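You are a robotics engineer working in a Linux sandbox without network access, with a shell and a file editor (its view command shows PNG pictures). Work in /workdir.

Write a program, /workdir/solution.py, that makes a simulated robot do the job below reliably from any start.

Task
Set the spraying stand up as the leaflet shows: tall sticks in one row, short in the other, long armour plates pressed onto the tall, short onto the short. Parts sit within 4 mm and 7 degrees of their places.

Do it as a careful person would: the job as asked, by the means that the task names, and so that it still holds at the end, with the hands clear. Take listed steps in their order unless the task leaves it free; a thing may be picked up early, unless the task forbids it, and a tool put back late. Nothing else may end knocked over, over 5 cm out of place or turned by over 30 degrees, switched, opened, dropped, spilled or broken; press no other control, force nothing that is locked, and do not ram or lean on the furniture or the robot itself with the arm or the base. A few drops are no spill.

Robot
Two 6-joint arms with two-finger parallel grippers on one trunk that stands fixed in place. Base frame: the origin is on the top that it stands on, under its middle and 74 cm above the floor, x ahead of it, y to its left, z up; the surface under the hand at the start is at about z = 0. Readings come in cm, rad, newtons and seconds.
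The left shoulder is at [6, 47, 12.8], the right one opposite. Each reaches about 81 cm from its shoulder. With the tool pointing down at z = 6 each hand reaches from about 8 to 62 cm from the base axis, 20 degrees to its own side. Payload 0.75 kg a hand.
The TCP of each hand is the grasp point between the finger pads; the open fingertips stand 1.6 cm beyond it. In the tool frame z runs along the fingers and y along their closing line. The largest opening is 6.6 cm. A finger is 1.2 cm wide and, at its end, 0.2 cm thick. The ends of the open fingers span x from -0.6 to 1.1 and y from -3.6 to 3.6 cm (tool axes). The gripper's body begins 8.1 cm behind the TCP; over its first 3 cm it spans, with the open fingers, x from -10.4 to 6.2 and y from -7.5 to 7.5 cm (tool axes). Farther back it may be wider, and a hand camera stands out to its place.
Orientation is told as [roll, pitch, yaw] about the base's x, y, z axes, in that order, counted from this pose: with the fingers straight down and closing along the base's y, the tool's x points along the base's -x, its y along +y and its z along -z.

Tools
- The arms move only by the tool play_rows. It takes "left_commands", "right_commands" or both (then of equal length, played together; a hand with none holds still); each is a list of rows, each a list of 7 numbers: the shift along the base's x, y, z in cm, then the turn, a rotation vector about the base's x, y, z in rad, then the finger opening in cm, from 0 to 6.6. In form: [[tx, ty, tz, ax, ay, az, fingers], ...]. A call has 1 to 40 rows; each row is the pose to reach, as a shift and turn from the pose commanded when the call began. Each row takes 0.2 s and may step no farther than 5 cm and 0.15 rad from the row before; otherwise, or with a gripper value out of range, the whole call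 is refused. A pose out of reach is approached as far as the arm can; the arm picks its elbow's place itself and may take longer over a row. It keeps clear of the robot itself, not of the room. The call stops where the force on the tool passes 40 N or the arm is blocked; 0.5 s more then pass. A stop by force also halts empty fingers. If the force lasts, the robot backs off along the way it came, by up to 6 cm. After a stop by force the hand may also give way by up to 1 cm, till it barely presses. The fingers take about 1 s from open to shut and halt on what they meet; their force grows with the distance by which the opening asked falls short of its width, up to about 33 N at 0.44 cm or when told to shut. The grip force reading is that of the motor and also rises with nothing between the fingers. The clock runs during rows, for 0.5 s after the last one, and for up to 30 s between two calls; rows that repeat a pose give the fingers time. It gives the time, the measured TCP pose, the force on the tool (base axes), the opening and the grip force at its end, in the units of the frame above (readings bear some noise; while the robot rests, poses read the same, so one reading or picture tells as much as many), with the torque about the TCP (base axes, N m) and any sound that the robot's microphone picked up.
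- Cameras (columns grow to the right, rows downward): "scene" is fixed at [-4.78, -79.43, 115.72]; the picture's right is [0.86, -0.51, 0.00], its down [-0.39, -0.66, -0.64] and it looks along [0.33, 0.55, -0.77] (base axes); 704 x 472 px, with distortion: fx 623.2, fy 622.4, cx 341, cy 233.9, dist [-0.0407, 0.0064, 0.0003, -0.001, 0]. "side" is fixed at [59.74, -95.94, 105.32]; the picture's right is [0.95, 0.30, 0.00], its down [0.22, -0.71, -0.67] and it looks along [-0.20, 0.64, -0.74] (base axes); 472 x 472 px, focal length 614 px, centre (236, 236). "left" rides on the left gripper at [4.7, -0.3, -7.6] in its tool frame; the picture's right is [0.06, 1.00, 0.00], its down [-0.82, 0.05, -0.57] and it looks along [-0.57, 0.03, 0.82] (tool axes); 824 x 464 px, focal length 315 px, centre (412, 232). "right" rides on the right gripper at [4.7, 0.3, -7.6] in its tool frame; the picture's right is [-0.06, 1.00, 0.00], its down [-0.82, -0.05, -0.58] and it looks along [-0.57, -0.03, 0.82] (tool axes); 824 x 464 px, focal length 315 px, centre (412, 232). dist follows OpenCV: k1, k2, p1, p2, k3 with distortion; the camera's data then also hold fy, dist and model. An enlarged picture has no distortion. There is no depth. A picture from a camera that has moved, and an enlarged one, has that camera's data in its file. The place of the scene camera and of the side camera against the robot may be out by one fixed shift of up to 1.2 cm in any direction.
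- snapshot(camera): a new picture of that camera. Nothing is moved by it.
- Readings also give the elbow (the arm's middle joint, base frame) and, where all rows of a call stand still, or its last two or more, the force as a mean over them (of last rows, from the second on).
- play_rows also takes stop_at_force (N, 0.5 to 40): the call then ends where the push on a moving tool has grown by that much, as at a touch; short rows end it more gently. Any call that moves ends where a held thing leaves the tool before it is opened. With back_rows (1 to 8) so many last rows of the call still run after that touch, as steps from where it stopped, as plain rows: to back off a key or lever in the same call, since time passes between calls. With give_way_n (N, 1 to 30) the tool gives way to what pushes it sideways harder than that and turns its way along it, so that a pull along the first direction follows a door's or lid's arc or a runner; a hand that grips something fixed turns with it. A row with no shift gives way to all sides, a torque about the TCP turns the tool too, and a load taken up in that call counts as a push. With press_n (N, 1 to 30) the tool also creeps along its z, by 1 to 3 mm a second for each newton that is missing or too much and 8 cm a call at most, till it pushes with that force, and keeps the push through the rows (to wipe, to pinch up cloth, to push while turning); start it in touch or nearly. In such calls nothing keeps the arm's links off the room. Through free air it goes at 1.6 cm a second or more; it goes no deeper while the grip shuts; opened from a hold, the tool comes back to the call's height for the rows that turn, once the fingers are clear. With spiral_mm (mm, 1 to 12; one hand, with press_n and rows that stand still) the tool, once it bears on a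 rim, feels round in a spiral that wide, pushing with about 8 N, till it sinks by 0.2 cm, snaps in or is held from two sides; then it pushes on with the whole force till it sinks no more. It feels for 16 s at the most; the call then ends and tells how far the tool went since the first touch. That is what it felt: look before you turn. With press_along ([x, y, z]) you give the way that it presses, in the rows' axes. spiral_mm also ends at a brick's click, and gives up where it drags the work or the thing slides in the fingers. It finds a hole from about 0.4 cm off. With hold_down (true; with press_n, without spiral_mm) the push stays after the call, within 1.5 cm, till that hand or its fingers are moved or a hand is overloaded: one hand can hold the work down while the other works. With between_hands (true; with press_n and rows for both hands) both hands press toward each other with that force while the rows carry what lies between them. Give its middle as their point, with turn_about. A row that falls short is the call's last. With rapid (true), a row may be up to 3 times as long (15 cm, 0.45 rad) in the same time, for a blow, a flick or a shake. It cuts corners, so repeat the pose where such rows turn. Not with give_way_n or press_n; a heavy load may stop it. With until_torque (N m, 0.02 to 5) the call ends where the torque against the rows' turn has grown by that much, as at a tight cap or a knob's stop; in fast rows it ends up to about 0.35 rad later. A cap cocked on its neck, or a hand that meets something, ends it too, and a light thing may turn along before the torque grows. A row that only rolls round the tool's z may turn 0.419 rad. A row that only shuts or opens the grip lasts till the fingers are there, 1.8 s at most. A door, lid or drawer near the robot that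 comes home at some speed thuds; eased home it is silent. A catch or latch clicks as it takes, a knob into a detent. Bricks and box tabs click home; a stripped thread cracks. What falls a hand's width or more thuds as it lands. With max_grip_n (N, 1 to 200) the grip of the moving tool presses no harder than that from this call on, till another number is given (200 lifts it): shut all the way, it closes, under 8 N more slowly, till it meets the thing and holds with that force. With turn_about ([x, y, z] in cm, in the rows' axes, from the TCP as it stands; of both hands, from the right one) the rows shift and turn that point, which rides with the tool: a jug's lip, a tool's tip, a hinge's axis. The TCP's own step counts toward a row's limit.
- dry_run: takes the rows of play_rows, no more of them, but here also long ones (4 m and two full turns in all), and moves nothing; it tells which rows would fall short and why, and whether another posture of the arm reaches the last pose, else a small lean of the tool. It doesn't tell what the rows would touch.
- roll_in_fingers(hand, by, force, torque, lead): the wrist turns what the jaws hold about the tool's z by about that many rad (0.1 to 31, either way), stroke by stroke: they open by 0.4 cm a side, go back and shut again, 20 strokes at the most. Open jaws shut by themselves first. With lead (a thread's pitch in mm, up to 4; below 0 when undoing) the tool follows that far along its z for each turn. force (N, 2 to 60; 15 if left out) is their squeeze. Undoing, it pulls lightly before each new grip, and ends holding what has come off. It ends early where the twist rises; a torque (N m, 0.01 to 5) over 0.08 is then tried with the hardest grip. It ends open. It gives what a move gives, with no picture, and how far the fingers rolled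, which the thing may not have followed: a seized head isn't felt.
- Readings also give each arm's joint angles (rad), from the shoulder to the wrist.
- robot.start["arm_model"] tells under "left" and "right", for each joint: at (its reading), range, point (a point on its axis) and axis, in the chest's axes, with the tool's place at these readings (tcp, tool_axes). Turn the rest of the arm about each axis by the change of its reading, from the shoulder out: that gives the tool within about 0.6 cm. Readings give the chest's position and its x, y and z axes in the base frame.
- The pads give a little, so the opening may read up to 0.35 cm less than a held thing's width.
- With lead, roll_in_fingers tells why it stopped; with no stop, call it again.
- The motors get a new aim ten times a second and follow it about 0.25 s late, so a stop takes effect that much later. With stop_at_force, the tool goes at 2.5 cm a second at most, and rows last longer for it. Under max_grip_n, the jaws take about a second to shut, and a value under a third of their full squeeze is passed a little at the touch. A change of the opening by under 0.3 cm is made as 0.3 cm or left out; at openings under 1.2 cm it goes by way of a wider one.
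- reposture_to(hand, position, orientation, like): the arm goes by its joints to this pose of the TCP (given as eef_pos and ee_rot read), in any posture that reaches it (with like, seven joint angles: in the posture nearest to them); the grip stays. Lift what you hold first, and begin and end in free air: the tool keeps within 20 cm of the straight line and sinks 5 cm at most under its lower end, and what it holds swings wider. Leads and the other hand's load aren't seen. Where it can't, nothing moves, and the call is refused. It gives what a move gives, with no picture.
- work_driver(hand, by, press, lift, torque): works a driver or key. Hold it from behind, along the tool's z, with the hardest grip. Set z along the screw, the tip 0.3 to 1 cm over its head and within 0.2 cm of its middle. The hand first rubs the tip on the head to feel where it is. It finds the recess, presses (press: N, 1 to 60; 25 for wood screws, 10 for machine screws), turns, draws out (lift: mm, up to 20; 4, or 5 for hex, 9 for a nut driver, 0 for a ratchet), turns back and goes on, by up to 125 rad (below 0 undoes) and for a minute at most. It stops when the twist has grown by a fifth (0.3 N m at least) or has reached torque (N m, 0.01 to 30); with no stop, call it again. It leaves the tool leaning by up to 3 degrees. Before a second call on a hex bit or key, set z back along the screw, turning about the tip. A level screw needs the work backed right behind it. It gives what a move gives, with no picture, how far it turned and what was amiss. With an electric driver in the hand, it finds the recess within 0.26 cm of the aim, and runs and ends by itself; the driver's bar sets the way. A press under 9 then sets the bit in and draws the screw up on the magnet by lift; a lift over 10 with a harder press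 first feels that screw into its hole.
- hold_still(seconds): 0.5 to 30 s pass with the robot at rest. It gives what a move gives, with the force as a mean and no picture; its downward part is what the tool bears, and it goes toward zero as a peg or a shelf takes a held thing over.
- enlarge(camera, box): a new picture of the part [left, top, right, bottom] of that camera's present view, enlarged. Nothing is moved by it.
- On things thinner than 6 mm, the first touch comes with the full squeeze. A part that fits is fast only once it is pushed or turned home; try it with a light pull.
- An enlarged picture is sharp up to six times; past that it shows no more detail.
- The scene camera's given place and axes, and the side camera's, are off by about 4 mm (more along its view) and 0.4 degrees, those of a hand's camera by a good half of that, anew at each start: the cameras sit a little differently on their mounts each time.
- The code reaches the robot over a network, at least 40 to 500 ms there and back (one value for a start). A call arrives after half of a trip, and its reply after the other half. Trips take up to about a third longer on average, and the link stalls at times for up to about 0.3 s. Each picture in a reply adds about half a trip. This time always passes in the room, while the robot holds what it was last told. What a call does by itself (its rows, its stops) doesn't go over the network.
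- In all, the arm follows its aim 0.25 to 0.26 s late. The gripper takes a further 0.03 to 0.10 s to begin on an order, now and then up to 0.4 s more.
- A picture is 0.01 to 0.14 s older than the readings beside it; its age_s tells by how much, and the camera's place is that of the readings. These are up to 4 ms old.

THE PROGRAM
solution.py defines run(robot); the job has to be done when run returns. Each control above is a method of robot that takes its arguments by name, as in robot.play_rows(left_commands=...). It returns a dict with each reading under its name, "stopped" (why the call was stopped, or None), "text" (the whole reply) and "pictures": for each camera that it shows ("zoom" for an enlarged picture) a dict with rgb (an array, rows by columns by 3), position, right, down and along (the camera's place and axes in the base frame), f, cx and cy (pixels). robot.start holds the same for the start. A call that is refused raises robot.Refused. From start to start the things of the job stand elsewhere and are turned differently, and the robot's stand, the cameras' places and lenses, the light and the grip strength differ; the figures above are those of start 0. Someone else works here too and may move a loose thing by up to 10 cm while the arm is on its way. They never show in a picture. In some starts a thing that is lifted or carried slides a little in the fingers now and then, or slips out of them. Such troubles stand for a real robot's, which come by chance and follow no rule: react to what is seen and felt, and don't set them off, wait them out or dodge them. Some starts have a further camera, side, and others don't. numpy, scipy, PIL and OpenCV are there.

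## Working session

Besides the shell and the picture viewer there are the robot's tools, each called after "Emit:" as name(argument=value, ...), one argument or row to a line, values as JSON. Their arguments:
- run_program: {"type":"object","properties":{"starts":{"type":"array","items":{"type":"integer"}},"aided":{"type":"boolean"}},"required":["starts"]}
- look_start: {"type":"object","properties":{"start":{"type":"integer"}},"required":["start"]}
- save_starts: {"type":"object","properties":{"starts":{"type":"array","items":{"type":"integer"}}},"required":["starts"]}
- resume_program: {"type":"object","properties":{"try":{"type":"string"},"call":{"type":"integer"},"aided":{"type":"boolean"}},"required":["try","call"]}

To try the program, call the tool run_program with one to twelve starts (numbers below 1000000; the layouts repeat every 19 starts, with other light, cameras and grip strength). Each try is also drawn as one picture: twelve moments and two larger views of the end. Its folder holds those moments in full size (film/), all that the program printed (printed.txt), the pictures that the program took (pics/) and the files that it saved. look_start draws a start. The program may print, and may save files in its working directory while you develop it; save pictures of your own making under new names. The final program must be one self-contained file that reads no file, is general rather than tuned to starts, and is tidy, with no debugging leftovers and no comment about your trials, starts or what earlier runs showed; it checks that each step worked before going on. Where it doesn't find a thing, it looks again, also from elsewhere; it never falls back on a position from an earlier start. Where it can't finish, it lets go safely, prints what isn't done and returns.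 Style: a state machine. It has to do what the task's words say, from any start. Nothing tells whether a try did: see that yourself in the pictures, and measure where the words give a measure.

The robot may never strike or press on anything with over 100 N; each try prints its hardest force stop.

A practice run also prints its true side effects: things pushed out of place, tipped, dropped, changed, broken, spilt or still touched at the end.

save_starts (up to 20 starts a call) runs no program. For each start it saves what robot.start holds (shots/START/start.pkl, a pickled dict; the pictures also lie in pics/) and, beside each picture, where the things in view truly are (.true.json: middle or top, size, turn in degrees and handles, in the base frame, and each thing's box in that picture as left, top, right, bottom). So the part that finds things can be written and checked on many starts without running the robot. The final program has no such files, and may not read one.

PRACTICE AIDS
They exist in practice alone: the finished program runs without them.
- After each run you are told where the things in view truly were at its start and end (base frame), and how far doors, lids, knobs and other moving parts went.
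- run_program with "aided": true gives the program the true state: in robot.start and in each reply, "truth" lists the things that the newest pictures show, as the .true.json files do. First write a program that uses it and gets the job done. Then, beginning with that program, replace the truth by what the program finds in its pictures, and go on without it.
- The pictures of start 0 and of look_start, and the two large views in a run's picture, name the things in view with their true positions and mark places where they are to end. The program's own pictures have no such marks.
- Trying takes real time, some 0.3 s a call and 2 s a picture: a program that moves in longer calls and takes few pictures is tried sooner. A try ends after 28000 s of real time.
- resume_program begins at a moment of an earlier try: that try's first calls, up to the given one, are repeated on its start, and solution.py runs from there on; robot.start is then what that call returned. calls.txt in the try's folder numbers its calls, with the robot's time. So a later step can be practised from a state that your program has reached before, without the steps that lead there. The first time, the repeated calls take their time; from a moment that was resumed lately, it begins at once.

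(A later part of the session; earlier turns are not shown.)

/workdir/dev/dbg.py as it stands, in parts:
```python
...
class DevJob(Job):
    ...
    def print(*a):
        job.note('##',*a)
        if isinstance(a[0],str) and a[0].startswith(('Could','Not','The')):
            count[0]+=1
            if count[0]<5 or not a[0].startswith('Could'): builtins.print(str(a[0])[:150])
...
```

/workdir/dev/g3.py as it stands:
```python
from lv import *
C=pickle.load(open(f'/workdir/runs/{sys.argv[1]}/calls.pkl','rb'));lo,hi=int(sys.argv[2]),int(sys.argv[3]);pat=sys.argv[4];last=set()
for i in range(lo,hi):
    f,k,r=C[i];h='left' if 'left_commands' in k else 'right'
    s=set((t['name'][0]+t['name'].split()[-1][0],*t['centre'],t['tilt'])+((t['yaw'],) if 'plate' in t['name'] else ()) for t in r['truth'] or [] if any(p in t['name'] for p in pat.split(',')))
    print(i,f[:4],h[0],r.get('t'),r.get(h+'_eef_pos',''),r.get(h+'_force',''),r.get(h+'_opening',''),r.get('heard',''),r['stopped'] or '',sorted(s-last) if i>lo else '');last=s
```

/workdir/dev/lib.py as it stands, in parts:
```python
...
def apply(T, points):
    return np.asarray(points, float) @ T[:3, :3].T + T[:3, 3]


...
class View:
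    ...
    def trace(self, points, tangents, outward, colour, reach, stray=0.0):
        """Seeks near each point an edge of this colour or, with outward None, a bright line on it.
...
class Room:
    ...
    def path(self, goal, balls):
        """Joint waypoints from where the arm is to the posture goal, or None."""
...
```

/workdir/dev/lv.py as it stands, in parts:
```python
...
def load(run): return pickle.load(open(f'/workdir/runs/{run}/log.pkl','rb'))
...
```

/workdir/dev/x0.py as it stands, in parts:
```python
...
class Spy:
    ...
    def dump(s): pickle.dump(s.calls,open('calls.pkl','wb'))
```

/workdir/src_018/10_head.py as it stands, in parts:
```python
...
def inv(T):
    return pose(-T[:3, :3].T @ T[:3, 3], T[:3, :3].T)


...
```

```bash
cd /workdir/dev; diff ../src_028/90_job.py ../src/90_job.py; for a in "66 138 147" "72 94 103" "70 78 87" "74 100 108" "73 158 166" "64 170 177"; do set -- $a; echo == $1; python3 g3.py 029_start$1 $2 $3 "tall,stand" | cut -c1-300; done
```

```text
122c122,123
<     def measure_hold(self):
---
>     def measure_hold(self, strict=True):
>         """Looks how the part sits in the fingers; unless strict, it is enough that they feel it."""
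124c125
<         if self.hold.lost or not self.hold.measure(view, self.world):
---
>         if self.hold.lost or (not self.hold.measure(view, self.world) and strict):
298c299
<         self.measure_hold()
---
>         self.measure_hold(strict=False)
317c318
<         self.world.scan(self.measure_hold())
---
>         self.world.scan(self.measure_hold(strict=False))
334c335
<         """Once the peg is well in its hole it is never drawn out again: askew, it would lift the stand."""
---
>         """The peg is led most of the way and slides home by itself: held askew, it would jam and lift the stand."""
342c343
<         arm.creep(hold.pinch, self.over_place(np.linalg.norm(hold.pinch - hold.foot)))
---
>         arm.creep(hold.pinch, self.over_place(0.5 + np.linalg.norm(hold.pinch - hold.foot)))
== 66
138 play l 261.8 [38.96, -2.76, 10.98] [-1.8, 2.4, -0.8] 1.02   
139 play l 263.0 [38.97, -2.77, 10.98] [-2.2, 3.3, 0.1] 1.02   []
140 snap r None      []
141 play l 265.1 [38.74, -2.71, 10.08] [-1.2, 3.2, -1.6] 1.06   [('ts', 39.0, -2.6, 7.2, 3)]
142 snap r None      []
143 play l 267.1 [38.72, -2.71, 9.67] [4.2, -10.3, 3.2] 1.06   [('ts', 39.0, -2.6, 6.8, 3)]
144 play l 269.0 [38.74, -2.4, 9.63] [-0.2, 0.9, 1.1] 2.75   [('ts', 39.3, 8.2, 6.7, 3), ('ts', 39.4, -8.2, 6.6, 3), ('ts', 41.1, 4.1, 8.0, 22), ('ts', 43.1, -4.1, 4.4, 86)]
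145 play l 271.2 [36.94, -1.93, 14.14] [4.1, -7.9, -0.6] 2.75 thud  [('ts', 39.2, 8.1, 6.5, 0), ('ts', 47.4, -2.0, 0.6, 90), ('ts', 47.6, 6.2, 0.6, 90), ('ts', 49.1, -0.6, 0.6, 90)]
146 snap r None      []
== 72
94 snap r None      
95 play l 204.9 [43.72, -2.4, 11.17] [5.5, -8.3, 3.8] 1.04   [('ts', 44.1, -2.2, 7.9, 1)]
96 snap r None      []
97 play l 207.5 [43.53, -2.16, 10.42] [-1.3, 0.0, -0.4] 1.04   [('ts', 44.0, -2.1, 7.1, 4)]
98 snap r None      [('ts', 44.1, -13.0, 6.5, 0)]
99 play l 209.7 [43.51, -2.16, 10.13] [2.9, -4.2, 5.4] 1.04   [('ts', 44.0, -2.1, 6.8, 4), ('ts', 44.2, -13.0, 6.5, 0)]
100 play l 211.4 [43.48, -2.09, 9.87] [1.8, -3.7, 2.7] 2.64   [('ts', 40.5, 1.6, 3.9, 91), ('ts', 44.2, -7.5, 6.5, 3), ('ts', 45.9, -13.3, 8.0, 19)]
101 play l 213.9 [42.19, -0.67, 13.91] [6.3, -9.3, -2.4] 2.64   [('ts', 40.5, 1.4, 3.8, 90), ('ts', 44.2, -7.7, 6.5, 0), ('ts', 52.4, -10.1, 0.6, 90)]
102 snap r None      []
== 70
78 play l 170.1 [38.91, -2.58, 11.61] [-1.8, 2.6, 0.9] 1.05   
79 play l 171.4 [39.08, -2.59, 11.62] [0.2, 0.6, 0.7] 1.05   [('ts', 39.3, -2.6, 8.1, 1)]
80 snap r None      []
81 play l 173.5 [38.92, -2.42, 10.89] [-2.8, 3.5, -0.1] 1.05   [('ts', 39.2, -2.5, 7.4, 3)]
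82 snap r None      []
83 play l 175.7 [38.92, -2.39, 10.22] [2.6, -4.5, 2.7] 1.05   [('ts', 39.2, -2.5, 6.7, 3)]
84 play l 177.2 [38.81, -2.37, 10.17] [-2.5, 2.4, 0.8] 2.75   [('ts', 39.0, -2.6, 6.8, 3), ('ts', 45.4, -7.3, 2.1, 111)]
85 play l 179.5 [37.62, -0.46, 13.91] [5.5, -7.9, -0.7] 2.75   [('ts', 39.2, -2.7, 6.5, 0), ('ts', 47.2, -8.6, 0.6, 90)]
86 snap r None      []
== 74
100 play l 180.8 [44.33, -6.58, 10.45] [-0.8, 1.0, 0.2] 1.05   
101 play l 181.9 [44.3, -6.6, 10.43] [-0.7, 0.1, 1.3] 1.05   [('ts', 44.3, -7.0, 8.2, 1)]
102 snap r None      []
103 play l 183.7 [44.17, -6.59, 9.29] [5.3, -8.3, 2.3] 1.05   [('ts', 44.2, -7.1, 7.1, 2)]
104 snap r None      []
105 play l 185.3 [44.06, -6.47, 9.43] [-5.8, 8.0, -0.3] 2.73   [('ts', 44.0, -7.2, 6.5, 2), ('ts', 44.3, -18.4, 6.7, 4), ('ts', 44.4, -12.6, 6.5, 3)]
106 play l 187.6 [42.87, -3.79, 13.07] [9.8, -12.3, 1.3] 2.73   [('ts', 44.3, -12.8, 6.5, 2), ('ts', 44.4, -18.2, 6.7, 3), ('ts', 49.2, -1.2, 3.1, 124)]
107 snap r None      [('ts', 44.3, -12.9, 6.6, 2), ('ts', 49.4, -1.3, 2.9, 125)]
== 73
158 play l 323.8 [44.27, 3.53, 13.81] [8.2, -6.9, 0.6] 1.7   
159 snap r None      []
160 play l 326.0 [44.33, 3.48, 13.86] [9.3, -9.4, 1.9] 1.7   []
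161 play l 328.0 [44.13, 3.59, 12.94] [5.3, -5.4, -0.8] 1.7   []
162 play l 329.4 [44.23, 3.58, 12.7] [8.5, -7.9, 1.4] 1.7   []
163 play l 330.9 [44.31, 3.57, 12.4] [7.7, -7.5, 3.8] 1.7   [('ts', 44.2, -2.5, 6.5, 2), ('ts', 44.3, -13.1, 6.5, 0), ('ts', 44.3, -7.8, 6.5, 1)]
164 play l 332.4 [44.35, 3.58, 12.4] [8.9, -9.2, 4.5] 1.7 thud  [('ts', 39.8, -14.8, 3.9, 88), ('ts', 44.3, -2.3, 6.5, 0), ('ts', 44.3, 3.1, 6.5, 0), ('ts', 51.5, -3.9, 0.6, 90)]
165 play l 333.8 [44.28, 3.64, 12.4] [9.1, -8.4, 5.8] 1.7   [('ts', 44.3, 3.1, 6.5, 1)]
== 64
170 snap r None      
171 play r 338.2 [44.08, -3.01, 15.09] [-4.9, -4.7, -0.8] 1.71   []
172 play r 339.9 [44.15, -2.97, 13.96] [-4.6, -4.1, -2.2] 1.71   []
173 snap r None      []
174 play r 341.8 [44.23, -2.91, 13.49] [6.1, 5.3, 1.3] 1.71   []
175 play r 343.1 [44.35, -2.95, 13.16] [6.6, 5.6, 4.1] 1.71   [('ts', 44.2, -8.1, 6.5, 0), ('ts', 44.2, -2.7, 6.5, 1), ('ts', 44.2, 2.6, 6.5, 0), ('ts', 53.0, 5.5, 0.6, 90)]
176 play r 344.6 [44.32, -2.96, 13.15] [8.7, 7.3, 6.7] 1.71   [('ts', 44.2, -8.2, 6.5, 0), ('ts', 44.2, 2.7, 6.5, 0)]
```

```bash
cd /workdir/dev; cat g6.py; cat m1.py; cat > n4.py <<'E'
from lv import *
import glob,re
rows=[]
for d in sorted(glob.glob(f'/workdir/runs/{sys.argv[1]}_start*')):
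    C=pickle.load(open(d+'/calls.pkl','rb'));tr=[l for l in open(d+'/trace.txt')]
    for j,l in enumerate(tr):
        m=re.match(r'INSERT>RELEASE call (\d+)-(\d+)',l)
        if not m: continue
        b=int(m[2]);i=b-1
        while C[i][0]!='play_rows': i-=1
        f,k,r=C[i];h='left' if 'left_commands' in k else 'right';p=np.array(r[h+'_eef_pos'])
        S=[t for t in C[b-1][2]['truth'] if 'stick' in t['name']]
        if not S: continue
        me=min(S,key=lambda t:np.linalg.norm(np.array(t['centre'][:2])-p[:2]))
        if np.linalg.norm(np.array(me['centre'][:2])-p[:2])>2: continue
        seat=6.5 if 'tall' in me['name'] else 5.0
        def bad(n): return [t for t in C[n][2]['truth'] if 'stick' in t['name'] and (t['tilt']>=2) and abs(t['centre'][0]-me['centre'][0])<16 and abs(t['centre'][1])<22 ]
        pre=[t for t in bad(b-1) if t is not me]
        post=[(t['tilt']) for n in (b,b+1) for t in bad(n) if not any(np.linalg.norm(np.array(t['centre'])-u['centre'])<0.5 for u in pre if u['tilt']>30)]
        rows.append((me['tilt'],round(me['centre'][2]-seat,1),me['name'][0],d[-2:],b,len(pre),post,r[h+'_force']))
for r in sorted(rows):
    if r[-2] or len(sys.argv)>2: print(r)
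import collections
print(sorted(collections.Counter((r[0],r[1],bool(r[-2])) for r in rows).items()))
E
python3 n4.py 029; python3 n4.py 028
```

```text
from lv import *
import re,glob,os
rows=[]
for d in sorted(sum((glob.glob(f'/workdir/runs/{p}_start*') for p in sys.argv[1].split(',')),[])):
    if not os.path.exists(d+'/calls.pkl'): continue
    C=pickle.load(open(d+'/calls.pkl','rb'));L=pickle.load(open(d+'/log.pkl','rb'))
    if not L or not C[5][2].get('truth'): continue
    S=L[min(len(L)-1,30)]['stand']
    state={}
    for l in open(d+'/trace.txt'):
        m=re.match(r'(\w+)>\w+ call (\d+)-(\d+)',l)
        if m:
            for i in range(int(m[2]),int(m[3])): state[i]=(m[1],i-int(m[2]))
    prev=None
    for i,(f,k,r) in enumerate(C):
        T=r.get('truth')
        if not T or f!='play_rows': continue
        st=[t for t in T if 'stick' in t['name'] and t['centre'][2] in(6.5,5.0,6.4,4.9) and abs(apply(inv(S),t['centre'])[1])<10 and abs(apply(inv(S),t['centre'])[0])<4]
        h='left' if 'left_commands' in k else 'right';tcp=np.array(r[h+'_eef_pos'])
        if prev:
            J=[]
            for t in prev:
                if np.linalg.norm((t['centre']-tcp)[:2])<2.8: continue
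                u=min([u for u in T if u['name']==t['name']] or [t],key=lambda u:np.linalg.norm(np.subtract(u['centre'],t['centre'])))
                if np.linalg.norm(np.subtract(u['centre'],t['centre']))<0.8: J.append(abs((u['yaw']-t['yaw']+180)%360-180))
            if J and max(J)>12:
                print(d[-11:],i,state.get(i),h[0],'tcp in stand',apply(inv(S),tcp).round(1),'F',r[h+'_force'],'J',np.int_(J),r.get('heard',''))
        prev=st
from lv import *
import re,glob,os
rows=[]
for d in sorted(sum((glob.glob(f'/workdir/runs/{p}_start*') for p in '016,018,019,024,028'.split(',')),[])):
    if not os.path.exists(d+'/calls.pkl') or not os.path.exists(d+'/trace.txt'): continue
    C=pickle.load(open(d+'/calls.pkl','rb'));L=pickle.load(open(d+'/log.pkl','rb'))
    if not L or not C[5][2].get('truth'): continue
    for l in open(d+'/trace.txt'):
        m=re.match(r'PRESS>\w+ call (\d+)-(\d+) look (\d+)',l)
        if not m: continue
        a,b,lk=map(int,m.groups());e=L[lk-1];T0=C[a-1][2]['truth'];h=e['arm'];tcp=e['tool'][:3,3]
        if not T0: continue
        pl=[t for t in T0 if 'plate' in t['name'] and t['centre'][2]>8.6 and np.linalg.norm(t['centre']-tcp)<3]
        if not pl: continue
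        pl=pl[0];sts=[t for t in T0 if 'stick' in t['name'] and t['tilt']<10 and abs(apply(inv(e['stand']),t['centre'])[1])<10]
        own=[t for t in sts if np.linalg.norm(np.subtract(t['centre'],pl['centre'])[:2])<1]
        if not own: continue
        own=own[0];J=0;first=None;prev=[t for t in sts if t is not own]
        for i in range(a,min(b,a+8)):
            T=C[i][2].get('truth') or [];new=[]
            for t in prev:
                u=min([u for u in T if u['name']==t['name']] or [t],key=lambda u:np.linalg.norm(np.subtract(u['centre'],t['centre'])))
                if np.linalg.norm(np.subtract(u['centre'],t['centre']))<.8:
                    j=abs((u['yaw']-t['yaw']+180)%360-180);J=max(J,j);new.append(u)
                    if j>3 and first is None: first=i-a
            prev=new
        s=apply(inv(e['stand']),apply(inv(to_true(e,int(d.split('start')[1]))),own['centre']))
        rows.append(dict(run=d[-11:],J=J,first=first,kind=pl['name'][0],arm=h[0],col=int(round(s[1]/5.4+1.5)),n=len(sts),off=np.subtract(pl['centre'],own['centre'])[:2],ptilt=pl['tilt'],pyaw=pl['yaw'],syaw=own['yaw'],stilt=own['tilt'],sz=own['centre'][2],lean=yl(e['tool']),op=e['opening'],gf=C[a][2].get(h+'_grasp_force')))
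pickle.dump(rows,open('/workdir/v/m1.pkl','wb'))
print(len(rows))
for r in rows:
    if r['J']>3: print(*[f'{v:.0f}' if k in('J','pyaw','syaw') else v for k,v in r.items()])
import collections
for key in ('kind','arm','col','ptilt'):
    print(key,{v:(sum(r['J']>3 for r in rows if r[key]==v),sum(r[key]==v for r in rows)) for v in sorted({r[key] for r in rows})})
for name,f in (('off',lambda r:round(np.linalg.norm(r['off']),1)),('syaw',lambda r:int(r['syaw']%90//15)),('op',lambda r:round(r['op']/.02)*2),('lean',lambda r:abs(int(r['lean'].split('/')[1]))//10),('J',lambda r:min(int(r['J']),5))):
    print(name,{v:(sum(r['J']>3 for r in rows if f(r)==v),sum(f(r)==v for r in rows)) for v in sorted({f(r) for r in rows})})
(1, 0.4, 's', '68', 406, 1, [3, 3, 3, 3, 90, 90], [1.1, 2.4, 3.0])
(1, 0.5, 's', '67', 442, 1, [3, 2, 2, 90], [-0.1, -0.6, 2.0])
(1, 0.6, 's', '68', 377, 0, [2, 3, 3, 38, 90], [-3.5, -7.8, -0.1])
(2, 0.3, 's', '75', 417, 0, [90, 90], [4.4, 6.3, 4.2])
(2, 0.4, 't', '66', 270, 1, [4, 85, 90], [1.7, -2.3, -4.1])
(2, 0.5, 's', '67', 364, 0, [20, 90], [2.1, 4.0, 3.6])
(2, 0.6, 't', '74', 105, 0, [4, 3, 2, 3, 2, 124], [5.3, -8.3, 2.3])
(3, 0.2, 's', '71', 342, 0, [3, 15, 90], [-0.3, -0.7, -0.2])
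(3, 0.2, 't', '70', 84, 0, [3, 111, 90], [2.6, -4.5, 2.7])
(3, 0.3, 't', '66', 144, 0, [3, 86, 22, 3, 90, 90, 90], [4.2, -10.3, 3.2])
(4, 0.3, 's', '75', 389, 0, [20, 90], [5.1, 9.4, 9.0])
(4, 0.3, 't', '72', 100, 0, [19, 3, 91, 90, 90], [2.9, -4.2, 5.4])
(4, 0.4, 's', '70', 426, 1, [90, 90], [1.3, 1.7, -0.6])
[((0, 0.0, False), 1), ((0, 0.3, False), 2), ((0, 0.4, False), 1), ((0, 0.5, False), 1), ((1, 0.0, False), 2), ((1, 0.1, False), 1), ((1, 0.2, False), 6), ((1, 0.3, False), 4), ((1, 0.4, False), 6), ((1, 0.4, True), 1), ((1, 0.5, False), 7), ((1, 0.5, True), 1), ((1, 0.6, False), 3), ((1, 0.6, True), 1), ((2, 0.0, False), 3), ((2, 0.2, False), 4), ((2, 0.3, False), 5), ((2, 0.3, True), 1), ((2, 0.4, False), 11), ((2, 0.4, True), 1), ((2, 0.5, False), 9), ((2, 0.5, True), 1), ((2, 0.6, False), 5), ((2, 0.6, True), 1), ((3, 0.0, False), 1), ((3, 0.2, False), 2), ((3, 0.2, True), 2), ((3, 0.3, False), 3), ((3, 0.3, True), 1), ((3, 0.4, False), 2), ((3, 0.5, False), 3), ((3, 0.6, False), 2), ((4, 0.2, False), 2), ((4, 0.3, True), 2), ((4, 0.4, False), 1), ((4, 0.4, True), 1), ((4, 0.5, False), 1), ((5, 0.1, False), 1)]
(3, 0.0, 's', '54', 360, 0, [80, 90], [2.9, 5.8, 9.6])
[((0, 0.0, False), 8), ((0, 0.1, False), 1), ((1, 0.0, False), 22), ((1, 0.1, False), 2), ((2, 0.0, False), 32), ((3, 0.0, False), 15), ((3, 0.0, True), 1), ((3, 0.1, False), 10), ((3, 0.2, False), 2), ((4, 0.1, False), 2), ((4, 0.2, False), 1)]
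```

```bash
cd /workdir/dev; for f in xj1 xj2 xj3 xj4 xj5 xj6; do echo "### $f"; cat $f.py | cut -c1-220; done; for r in 020_start42 021_start42 022_start42 023_start42 025_start42 026_start29 027_start42; do echo "## $r"; head -c 900 ../runs/$r/printed.txt; done
```

```text
### xj1
import numpy as np
def run(robot):
    V=np.array([-0.215,-0.473,-1.693,-0.028,0.017,0.006]);cur=[np.zeros(6)];prev=[None]
    def state(r):
        T=r['truth'];st=sorted([t for t in T if t['name'].startswith('tall')],key=lambda t:t['centre'][1])
        p=max([t for t in T if 'plate' in t['name']],key=lambda t:t['centre'][2]);return st,p
    prev[0]=state(robot.start)[0]
    def go(*fr,side=(0,0)):
        P=[V*f+np.r_[side,0,0,0,0] for f in fr]
        r=robot.play_rows(right_commands=[list(p-cur[0])+[0.0] for p in P]);cur[0]=P[-1]
        st,p=state(r);J=max(abs((a['yaw']-b['yaw']+180)%360-180) for a,b in list(zip(st,prev[0]))[1:]);prev[0]=st
        return f"{p['centre'][2]-11.2:.1f}/{r['right_force'][2]:.0f}"+(f' J{J:.0f}' if J else '')+(' '+r['heard'] if r.get('heard') else '')
    print('fine',' | '.join(go(f) for f in np.arange(0.1,1.35,0.1)))
    for side in [(0,0),(0,0),(0.2,0),(-0.2,0),(0,0.2),(0,-0.2),(0,0),(0,0)]:
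        print(side,go(0.5,-0.3,-0.6,-0.6),go(-0.3,0,0,side=side),go(0.5,1,1,side=side),go(1.16,1.33,1.33,side=side))
    print([(t['centre'],t['tilt']) for t in prev[0]])
### xj2
import numpy as np
def run(robot):
    prev=[None]
    def state(r):
        T=r['truth'];st=sorted([t for t in T if t['name'].startswith('tall')],key=lambda t:t['centre'][1])
        p=max([t for t in T if 'plate' in t['name']],key=lambda t:t['centre'][2]);return st,p
    prev[0]=state(robot.start)[0]
    for k in K:
        r=robot.play_rows(**k)
        st,p=state(r);J=max(abs((a['yaw']-b['yaw']+180)%360-180) for a,b in list(zip(st,prev[0]))[1:]);prev[0]=st
        print(r['t'],r['right_eef_pos'],r['right_force'],J,r.get('heard',''))
### xj3
import numpy as np,pickle,time
def run(robot):
    V=np.array([-0.215,-0.473,-1.693,-0.028,0.017,0.006]);cur=[np.zeros(6)];prev=[None];log=[];g=np.random.default_rng(1);t0=time.time()
    def state(r):
        T=r['truth'];st=[t for t in T if t['name'].startswith('tall')]
        p=max([t for t in T if 'plate' in t['name']],key=lambda t:t['centre'][2]);return st,p
    prev[0]=state(robot.start)[0]
    def go(*fr,side):
        P=[V*f+side for f in fr]
        r=robot.play_rows(right_commands=[list(p-cur[0])+[0.0] for p in P]);cur[0]=P[-1]
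        st,p=state(r);J=max([abs((a['yaw']-b['yaw']+180)%360-180) for a,b in list(zip(st,prev[0]))[1:]] or [0]);prev[0]=st
        log.append((fr,side,J,p,st,{k:r[k] for k in r if k.startswith('right') or k in('heard','t')}))
        if J>3 or r.get('heard'): print(len(log),fr[-1],np.round(side,2),J,p['centre'],p['tilt'],st[0]['tilt'],r['right_force'],r.get('heard',''))
        return 'snap' in str(r.get('heard',''))
    for n in range(200):
        side=np.r_[g.normal(0,0.15,2),0,g.normal(0,0.025,3)]
        if go(0,-0.55,-0.55,side=side) or go(0,0.7,0.7,side=side): break
    pickle.dump(log,open('log.pkl','wb'))
    print(n,time.time()-t0,[(t['centre'],t['tilt']) for t in prev[0]])
### xj4
import numpy as np,pickle,time
def run(robot):
    cur=[np.zeros(6)];prev=[None];log=[];g=np.random.default_rng(1);t0=time.time()
    def state(r):
        T=r['truth'];st=[t for t in T if t['name'].startswith('tall')]
        p=max([t for t in T if 'plate' in t['name']],key=lambda t:t['centre'][2]);return st,p
    prev[0]=state(robot.start)[0];hole=np.array(prev[0][0]['centre'][:2])
    def go(P,tag):
        d=P-cur[0];r=robot.play_rows(right_commands=[list(d*f)+[0.0] for f in (0.25,0.75,1,1)]);cur[0]=P
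        st,p=state(r);J=max([abs((a['yaw']-b['yaw']+180)%360-180) for a,b in list(zip(st,prev[0]))[1:]] or [0]);prev[0]=st
        log.append((tag,P,J,p,st,{k:r[k] for k in r if k.startswith('right') or k in('heard','t')}))
        if J>3 or r.get('heard'): print(len(log),tag,J,log[-2][3]['centre'],p['centre'],p['tilt'],st[0]['tilt'],r['right_force'],r.get('heard',''))
        if 'snap' in str(r.get('heard','')): raise StopIteration
        return np.array(p['centre'])
    try:
      for n in range(150):
        P=cur[0].copy();P[2]=1.9;P[3:]=g.normal(0,0.012,3);p=go(P,'up')
        aim=hole+g.uniform(-0.2,0.2,2)
        P=P.copy();P[:2]+=0.8*(aim-p[:2]);P[2]=0.55;p=go(P,'near')
        if np.linalg.norm(p[:2]-hole)>0.3: continue
        P=P.copy();P[2]=-0.9;go(P,'down')
    except StopIteration: pass
    finally: pickle.dump(log,open('log.pkl','wb'))
    print(n,sum(l[0]=='down' for l in log),time.time()-t0,[(t['centre'],t['tilt']) for t in prev[0]])
### xj5
class JoltJob(DevJob):
    def sticks(s):
        S=s.world.calibration.stand;T=s.robot.last.get('truth') or []
        return [t for t in T if 'stick' in t['name'] and abs(apply(inv(S),t['centre'])[1])<10 and abs(apply(inv(S),t['centre'])[0])<4 and np.linalg.norm((t['centre']-s.over_place(0))[:2])>2]
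    def press(s):
        hold,arm=s.hold,s.arm;snaps=arm.snaps;out=''
        for n in range(11):
            if n:
                arm.creep(hold.foot,s.over_place(1.5),stride=0.7)
                if n%2: s.robot.hold_still(seconds=20)
                arm.trim(hold.foot,s.over_place(0))
            A=s.sticks()
            arm.creep(hold.foot,s.over_place(0.0))
            B=s.sticks();J=0
            for t in A:
                u=min(B or [t],key=lambda u:np.linalg.norm(np.subtract(u['centre'],t['centre'])));J=max(J,abs((u['yaw']-t['yaw']+180)%360-180))
            out+='.' if J==0 else f'[{J:.0f}]';s.note('## CYCLE',n,J,len(s.robot.calls),s.miss())
            if arm.snaps>snaps: break
        s.result=getattr(s,'result','')+' '+arm.name[0]+out
        if arm.snaps>snaps:
            hold.part.home=True;return State.RELEASE
        return super().press()
    def finish(s):
        builtins.print(getattr(s,'result',''));return State.FINISH
    def STOP(s,_): return not s.world.open_places(LONG_PLATE) or s.troubles>3
DevJob=JoltJob
### xj6
import numpy as np
def run(robot):
    def show(tag,r):
        T=r['truth'];st=[t for t in T if t['name'].startswith('tall')];p=min([t for t in T if 'plate' in t['name']],key=lambda t:np.linalg.norm(np.subtract(t['centre'],r['right_eef_pos'])))
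        print(tag,r['t'],r['right_eef_pos'],r['right_force'],p['centre'],p['tilt'],' '.join(f"{t['centre'][2]}/{t['tilt']}/{t['yaw']:.0f}" for t in st),r.get('heard',''))
    show('start',robot.start)
    V=np.array([-0.083,-0.065,-0.56,-0.009,0.007,0.001,0])
    show('push',robot.play_rows(right_commands=[list(V*4)]))
    for k in range(2): show('still',robot.play_rows(right_commands=[[0]*7]))
## 020_start42
fine 0.4/1 | 0.2/2 | 0.1/2 | 0.1/5 | 0.1/4 | 0.1/7 | 0.1/12 | 0.1/10 | 0.1/12 | 0.1/13 | 0.1/14 | 0.1/15 | 0.1/17
(0, 0) 0.4/-3 0.4/2 0.1/12 0.0/19
(0, 0) 0.7/-2 0.6/2 0.1/15 0.1/15
(0.2, 0) 0.8/-2 0.6/3 0.1/14 0.0/18
(-0.2, 0) 0.4/-3 0.1/4 0.1/12 0.1/18
(0, 0.2) 0.8/-3 0.6/2 0.1/15 0.0/18
(0, -0.2) 0.4/-3 0.1/1 0.1/12 0.1/17
(0, 0) 0.8/-3 0.5/0 0.1/15 0.0/17
(0, 0) 0.6/-2 0.4/0 0.1/11 0.0/18
[([44.2, -13.1, 6.4], 1), ([44.2, -7.7, 6.5], 0), ([44.1, -2.2, 6.5], 0), ([44.1, 3.2, 6.5], 0)]
## 021_start42
530.8 [44.2, -13.47, 12.68] [4.5, 2.6, 13.4] 0.0 
532.0 [44.2, -13.45, 12.66] [2.9, 2.2, 17.4] 0.0 
533.2 [44.15, -13.51, 12.56] [-2.4, -1.5, 15.7] 0.0 snap
## 022_start42
Traceback (most recent call last):
  File "solution.py", line 17, in run
    if go(0,-0.55,-0.55,side=side) or go(0,0.7,0.7,side=side): break
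       ~~^^^^^^^^^^^^^^^^^^^^^^^^^
  File "solution.py", line 10, in go
    r=robot.play_rows(right_commands=[list(p-cur[0])+[0.0] for p in P]);cur[0]=P[-1]
Refused: row 1 steps farther than a row can; nothing moved
## 023_start42
149 116 1394.336548089981 [([44.4, -12.9, 6.5], 1), ([44.3, -7.6, 6.5], 0), ([44.2, 3.2, 6.5], 0), ([44.2, -2.2, 6.5], 0)]
## 025_start42
[([44.2, -13.1, 6.4], 176.0), ([44.2, -7.6, 6.5], -150.0), ([52.7, 3.7, 1.2], -20.0), ([39.4, -6.0, 3.8], 148.0)] [44.22, -13.55, 12.64]
## 026_start29
start 591.2 [43.93, -2.47, 12.87] 1.73 [44.1, -2.4, 11.5] 5 6.5/1/-154 6.4/0/65 6.5/0/-97 6.5/2/-114 
still 592.1 [43.95, -2.49, 12.9] 1.73 [44.1, -2.4, 11.6] 5 6.5/3/-22 6.7/4/-130 6.5/2/-116 6.5/2/-112 
still 593.7 [44.02, -2.57, 12.94] 1.73 [44.2, -2.5, 11.6] 5 6.5/2/60 6.5/1/-21 6.5/2/-144 6.5/1/-115 
still 594.6 [44.01, -2.58, 12.94] 1.73 [44.2, -2.5, 11.6] 5 6.5/0/58 6.5/0/-18 6.5/0/-142 6.5/1/-116 
still 595.6 [44.0, -2.58, 12.96] 1.73 [44.2, -2.5, 11.6] 5 6.5/0/58 6.5/0/-18 6.5/0/-142 6.5/1/-116 
still 596.5 [44.0, -2.58, 12.97] 1.73 [44.2, -2.5, 11.6] 5 6.5/0/58 6.5/0/-18 6.5/0/-142 6.5/1/-116 
down 597.4 [43.96, -2.61, 12.85] 1.73 [44.1, -2.5, 11.5] 4 6.5/0/58 6.5/0/-18 6.5/0/-142 6.5/1/-116 
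down 598.4 [43.96, -2.63, 12.79] 1.73 [44.1, -2.5, 11.4] 5 6.5/0/58 6.5/0/-18 6.5/0/-142 6.5/1/-114 
down 599.3 [43.96, -2.64, 12.8] 1.73 [44.1, -2.5, 11.5] 5 6.5/0/58 6.5/0/-18 6.5/0/-142## 027_start42
start 530.8 [44.15, -13.56, 12.66] [2.5, 0.8, 13.4] [44.1, -13.2, 11.3] 2 6.5/1/177 6.5/0/137 6.5/0/-7 6.5/0/18 
push 531.6 [44.22, -13.54, 12.46] [0.4, -0.9, 26.2] [44.2, -13.2, 11.1] 2 6.4/1/176 6.5/0/-104 13.6/74/146 6.5/2/121 snap
still 532.4 [44.2, -13.54, 12.33] [0.0, -0.5, 24.6] [44.2, -13.2, 11.1] 2 6.4/1/177 6.8/5/-127 1.4/90/118 6.5/3/178 
still 533.2 [44.19, -13.54, 12.18] [0.4, -0.7, 22.2] [44.2, -13.2, 11.2] 1 6.4/1/177 3.8/90/-154 1.4/90/118 6.5/1/-22 
```

```bash
cd /workdir/dev; for d in ../runs/024_*; do echo "$d $(grep -v real $d/printed.txt | tr '\n' ' ' | cut -c1-250)"; done; python3 m1.py | cut -c1-250
```

```text
../runs/024_start21 Could not turn a mounted plate into line: the fingers do not get round the long plate  l........... r........... r........... r........... 
../runs/024_start24  r........... l........... l........... l........... 
../runs/024_start26  r........... r........... l........... l........... 
../runs/024_start29 Could not press a plate onto its stick: the long plate does not go onto its pin  l........[1].. r[93].......... r........... l........... l........... 
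../runs/024_start33  r........... r........... l........... l........... 
../runs/024_start38 Could not decide which part goes where next: no long plate is in sight and in reach  r........... r........... r........... 
../runs/024_start41 Could not press a plate onto its stick: the long plate does not go onto its pin  l........... r........... r........... l........... l........... 
../runs/024_start42 Could not close the fingers on the part: the fingers do not get down to the tall stick  r........... r........... l[1].......... l........... 
../runs/024_start44  r........... l........... r........... l........... 
../runs/024_start5 Could not turn a mounted plate into line: the fingers do not get round the long plate  r....... l........... l........... l........... 
313
/016_start5 67 0 l r 1 4 [-0.1  0.1] 1 -90 -151 0 6.5 90/15 1.72 33.3
/016_start6 8 1 l l 3 4 [-0.1  0.1] 1 -90 -121 0 6.5 -90/-1 1.71 32.6
018_start21 71 2 l r 2 4 [ 0.  -0.1] 0 90 -120 0 6.5 90/22 1.72 33.5
018_start26 67 2 s r 1 8 [-0.1 -0.1] 1 90 -118 0 5.0 90/8 1.71 33.4
018_start29 73 2 s l 3 8 [0.  0.1] 1 -90 -4 0 5.0 -90/1 1.69 33.0
018_start29 20 3 s r 2 8 [-0.1 -0.1] 2 90 168 0 5.0 90/14 1.73 32.6
019_start41 32 1 l r 1 4 [-0.1  0. ] 0 90 73 0 6.5 90/23 1.7 32.6
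019_start42 137 1 l r 0 4 [-0.1  0. ] 1 -89 166 0 6.5 90/24 1.7 32.9
019_start44 102 3 s r 2 8 [ 0.  -0.1] 1 -89 -118 0 5.0 91/7 1.72 33.0
024_start29 171 3 l r 1 4 [0.1 0.1] 4 89 -120 0 6.5 88/13 1.73 33.2
028_start52 163 1 s l 2 8 [0.1 0.2] 1 91 -119 0 5.0 -89/7 1.72 32.7
028_start56 17 2 s l 3 8 [0.1 0.1] 1 90 -29 0 5.0 -90/1 1.69 32.8
028_start59 98 1 s r 0 8 [-0.1  0.1] 0 -90 -86 0 5.0 -90/-0 1.68 33.1
028_start59 38 1 s r 3 8 [0.1 0. ] 2 90 -159 0 5.0 89/14 1.72 32.2
kind {'l': (6, 204), 's': (8, 109)}
arm {'l': (4, 130), 'r': (10, 183)}
col {0: (2, 72), 1: (4, 71), 2: (4, 74), 3: (4, 96)}
ptilt {0: (3, 47), 1: (8, 177), 2: (2, 73), 3: (0, 9), 4: (1, 4), 5: (0, 1), 7: (0, 2)}
off {np.float64(0.0): (0, np.int64(49)), np.float64(0.1): (13, np.int64(218)), np.float64(0.2): (1, np.int64(45)), np.float64(0.3): (0, np.int64(1))}
syaw {0: (1, 33), 1: (2, 47), 2: (0, 27), 3: (1, 30), 4: (7, 114), 5: (3, 62)}
op {168: (3, 36), 170: (2, 57), 172: (9, 220)}
lean {0: (7, 165), 1: (4, 41), 2: (3, 97), 3: (0, 10)}
J {0: (0, 291), 1: (0, 7), 2: (0, 1), 5: (14, 14)}
```

```bash
cd /workdir/dev; sed -i "s/'016,018,019,024,028'/'016,018,019,024,028,029'/" m1.py; python3 m1.py | grep -E "029|^[0-9]+$|kind"; cat > n5.py <<'E'
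import pickle,numpy as np
R=pickle.load(open('/workdir/v/m1.pkl','rb'))
for name,f in (('mod30',lambda r:int((r['syaw']+15)%30-15)//2*2),('abs',lambda r:int((r['syaw']+180+7.5)//15*15-180)),('m120',lambda r:int(np.clip(r['syaw']+120,-8,8)))):
    print(name,{v:(sum(r['J']>3 for r in R if f(r)==v),sum(f(r)==v for r in R)) for v in sorted({f(r) for r in R})})
E
python3 n5.py
```

```text
365
029_start64 112 1 l r 1 4 [-0.2  0. ] 3 -90 -137 0 6.5 89/21 1.71 32.9
029_start67 55 1 l r 0 4 [0. 0.] 4 -91 178 0 6.5 89/4 1.71 33.3
029_start67 80 0 s r 3 7 [-0.1 -0.1] 0 -91 -70 0 5.0 90/30 1.71 32.7
029_start68 7 1 l r 0 4 [0.  0.1] 1 90 179 0 6.5 89/15 1.72 32.5
029_start72 151 2 l l 3 4 [0. 0.] 1 90 58 0 6.5 -90/21 1.71 33.0
029_start73 96 3 l l 3 4 [0.  0.1] 0 -90 -107 0 6.5 -90/22 1.7 33.0
kind {'l': (11, 239), 's': (9, 126)}
mod30 {-16: (0, 71), -14: (1, 40), -12: (1, 10), -10: (2, 6), -8: (0, 8), -6: (0, 6), -4: (1, 5), -2: (5, 23), 0: (4, 81), 2: (2, 29), 4: (1, 8), 6: (0, 8), 8: (0, 8), 10: (0, 18), 12: (3, 27), 14: (0, 17)}
abs {-180: (0, 9), -165: (1, 37), -150: (1, 24), -135: (1, 26), -120: (6, 73), -105: (1, 102), -90: (1, 28), -75: (1, 13), -60: (0, 6), -45: (0, 6), -30: (1, 6), -15: (0, 1), 0: (1, 3), 30: (0, 1), 45: (0, 1), 60: (1, 2), 75: (1, 4), 105: (0, 1), 135: (0, 2), 150: (0, 4), 165: (2, 7), 180: (2, 9)}
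m120 {-8: (3, 96), -7: (0, 2), -5: (0, 1), -4: (0, 1), -1: (1, 5), 0: (2, 24), 1: (1, 21), 2: (2, 12), 3: (0, 3), 4: (0, 1), 5: (0, 2), 6: (0, 1), 8: (11, 196)}
```

```bash
cd /workdir/dev; cat > n6.py <<'E'
from lv import *
import re,glob,os,collections
rows=[]
for d in sorted(sum((glob.glob(f'/workdir/runs/{p}_start*') for p in '016,018,019,024,028,029'.split(',')),[])):
    if not os.path.exists(d+'/calls.pkl') or not os.path.exists(d+'/trace.txt'): continue
    C=pickle.load(open(d+'/calls.pkl','rb'));L=pickle.load(open(d+'/log.pkl','rb'))
    if not L or not C[5][2].get('truth'): continue
    ins={}
    def near(T,c,r=1.0): 
        u=[t for t in T or [] if 'stick' in t['name'] and np.linalg.norm(np.subtract(t['centre'],c)[:2])<r and t['tilt']<10]
        return u[0] if u else None
    for l in open(d+'/trace.txt'):
        m=re.match(r'INSERT>RELEASE call (\d+)-(\d+) look (\d+)',l)
        if m:
            a,b,lk=map(int,m.groups());i=b-1
            while C[i][0]!='play_rows': i-=1
            f,k,r=C[i];h='left' if 'left_commands' in k else 'right'
            me=near(C[b-1][2]['truth'],r[h+'_eef_pos'],2.2)
            if me:
                aft=near(C[b+1][2]['truth'],me['centre'])
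                ins[tuple(np.round(np.array(me['centre'][:2])/2.7).astype(int))]=dict(c=me['centre'],dz=round(me['centre'][2]-(6.5 if 'tall' in me['name'] else 5.0),1),tilt=me['tilt'],F=r[h+'_force'][2],yaw=aft['yaw'] if aft else me['yaw'],b=b,touched=0)
        m=re.match(r'PRESS>\w+ call (\d+)-(\d+) look (\d+)',l)
        if not m: continue
        a,b,lk=map(int,m.groups());e=L[lk-1];T0=C[a-1][2]['truth'];h=e['arm'];tcp=e['tool'][:3,3]
        if not T0: continue
        pl=[t for t in T0 if 'plate' in t['name'] and t['centre'][2]>8.6 and np.linalg.norm(t['centre']-tcp)<3]
        if not pl: continue
        pl=pl[0];sts=[t for t in T0 if 'stick' in t['name'] and t['tilt']<10 and abs(apply(inv(e['stand']),t['centre'])[1])<10]
        own=near(sts,pl['centre'])
        if not own: continue
        I=[v for v in ins.values() if np.linalg.norm(np.subtract(v['c'],own['centre'])[:2])<1.2]
        if not I: continue
        I=max(I,key=lambda v:v['b'])
        J=0;prev=[t for t in sts if t is not own]
        for i in range(a,min(b,a+8)):
            T=C[i][2].get('truth') or [];new=[]
            for t in prev:
                u=near(T,t['centre'],.8)
                if u: J=max(J,abs((u['yaw']-t['yaw']+180)%360-180));new.append(u)
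            prev=new
        rows.append(dict(run=d[-11:],J=J,kind=pl['name'][0],dz=I['dz'],tilt=I['tilt'],F=I['F'],spun=abs((own['yaw']-I['yaw']+180)%360-180),touched=I['touched'],own=own,pl=pl,call=a))
        I['touched']+=1
pickle.dump(rows,open('/workdir/v/n6.pkl','wb'))
for r in rows:
    if r['J']>3: print({k:v for k,v in r.items() if k not in('own','pl')})
R=[r for r in rows if not r['touched']]
for name,f,RR in (('touched',lambda r:min(r['touched'],1),rows),('spun',lambda r:r['spun']>3,R),('dz',lambda r:r['dz'],[r for r in R if r['spun']<=3]),('tilt',lambda r:r['tilt'],[r for r in R if r['spun']<=3]),('F',lambda r:int(r['F']//3*3),[r for r in R if r['spun']<=3])):
    print(name,{v:(sum(r['J']>3 for r in RR if f(r)==v),sum(f(r)==v for r in RR)) for v in sorted({f(r) for r in RR})})
E
python3 n6.py
```

```text
{'run': '/016_start5', 'J': 67.0, 'kind': 'l', 'dz': 0.0, 'tilt': 2, 'F': 12.0, 'spun': 0.0, 'touched': 0, 'call': 151}
{'run': '/016_start6', 'J': 8.0, 'kind': 'l', 'dz': 0.0, 'tilt': 3, 'F': 7.8, 'spun': 1.0, 'touched': 0, 'call': 233}
{'run': '018_start21', 'J': 74.0, 'kind': 'l', 'dz': 0.1, 'tilt': 3, 'F': 4.0, 'spun': 0.0, 'touched': 0, 'call': 189}
{'run': '018_start26', 'J': 176.0, 'kind': 's', 'dz': 0.1, 'tilt': 3, 'F': 4.6, 'spun': 0.0, 'touched': 0, 'call': 488}
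{'run': '018_start29', 'J': 73.0, 'kind': 's', 'dz': 0.0, 'tilt': 1, 'F': 5.9, 'spun': 25.0, 'touched': 0, 'call': 432}
{'run': '018_start29', 'J': 20.0, 'kind': 's', 'dz': 0.0, 'tilt': 3, 'F': 6.4, 'spun': 74.0, 'touched': 0, 'call': 462}
{'run': '019_start41', 'J': 32.0, 'kind': 'l', 'dz': 0.1, 'tilt': 3, 'F': 5.8, 'spun': 0.0, 'touched': 0, 'call': 281}
{'run': '019_start42', 'J': 137.0, 'kind': 'l', 'dz': 0.0, 'tilt': 2, 'F': 5.1, 'spun': 1.0, 'touched': 0, 'call': 277}
{'run': '019_start44', 'J': 102.0, 'kind': 's', 'dz': 0.1, 'tilt': 2, 'F': 3.5, 'spun': 1.0, 'touched': 0, 'call': 516}
{'run': '024_start29', 'J': 171.0, 'kind': 'l', 'dz': 0.0, 'tilt': 1, 'F': 8.0, 'spun': 0.0, 'touched': 0, 'call': 275}
{'run': '028_start52', 'J': 163.0, 'kind': 's', 'dz': 0.0, 'tilt': 1, 'F': 4.9, 'spun': 0.0, 'touched': 0, 'call': 430}
{'run': '028_start56', 'J': 17.0, 'kind': 's', 'dz': 0.0, 'tilt': 1, 'F': 7.1, 'spun': 0.0, 'touched': 0, 'call': 528}
{'run': '028_start59', 'J': 98.0, 'kind': 's', 'dz': 0.1, 'tilt': 3, 'F': 7.5, 'spun': 0.0, 'touched': 0, 'call': 497}
{'run': '028_start59', 'J': 38.0, 'kind': 's', 'dz': 0.0, 'tilt': 1, 'F': 10.6, 'spun': 115.0, 'touched': 0, 'call': 532}
{'run': '029_start64', 'J': 112.0, 'kind': 'l', 'dz': 0.4, 'tilt': 3, 'F': 0.5, 'spun': 0.0, 'touched': 0, 'call': 174}
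{'run': '029_start67', 'J': 55.0, 'kind': 'l', 'dz': 0.5, 'tilt': 3, 'F': -1.3, 'spun': 0.0, 'touched': 0, 'call': 257}
{'run': '029_start67', 'J': 80.0, 'kind': 's', 'dz': 0.5, 'tilt': 2, 'F': 3.7, 'spun': 130.0, 'touched': 0, 'call': 1368}
{'run': '029_start68', 'J': 7.0, 'kind': 'l', 'dz': 0.2, 'tilt': 1, 'F': -0.1, 'spun': 1.0, 'touched': 0, 'call': 204}
{'run': '029_start72', 'J': 151.0, 'kind': 'l', 'dz': 0.4, 'tilt': 1, 'F': 2.0, 'spun': 0.0, 'touched': 0, 'call': 222}
{'run': '029_start73', 'J': 96.0, 'kind': 'l', 'dz': 0.4, 'tilt': 2, 'F': 2.3, 'spun': 0.0, 'touched': 0, 'call': 160}
touched {0: (20, 337), 1: (0, 27)}
spun {False: (16, 307), True: (4, 30)}
dz {0.0: (6, 223), 0.1: (5, 38), 0.2: (1, 13), 0.3: (0, 6), 0.4: (3, 14), 0.5: (1, 9), 0.6: (0, 4)}
tilt {0: (0, 26), 1: (5, 85), 2: (4, 107), 3: (7, 81), 4: (0, 7), 6: (0, 1)}
F {-3: (2, 8), 0: (3, 53), 3: (6, 100), 6: (4, 95), 9: (0, 46), 12: (1, 5)}
```

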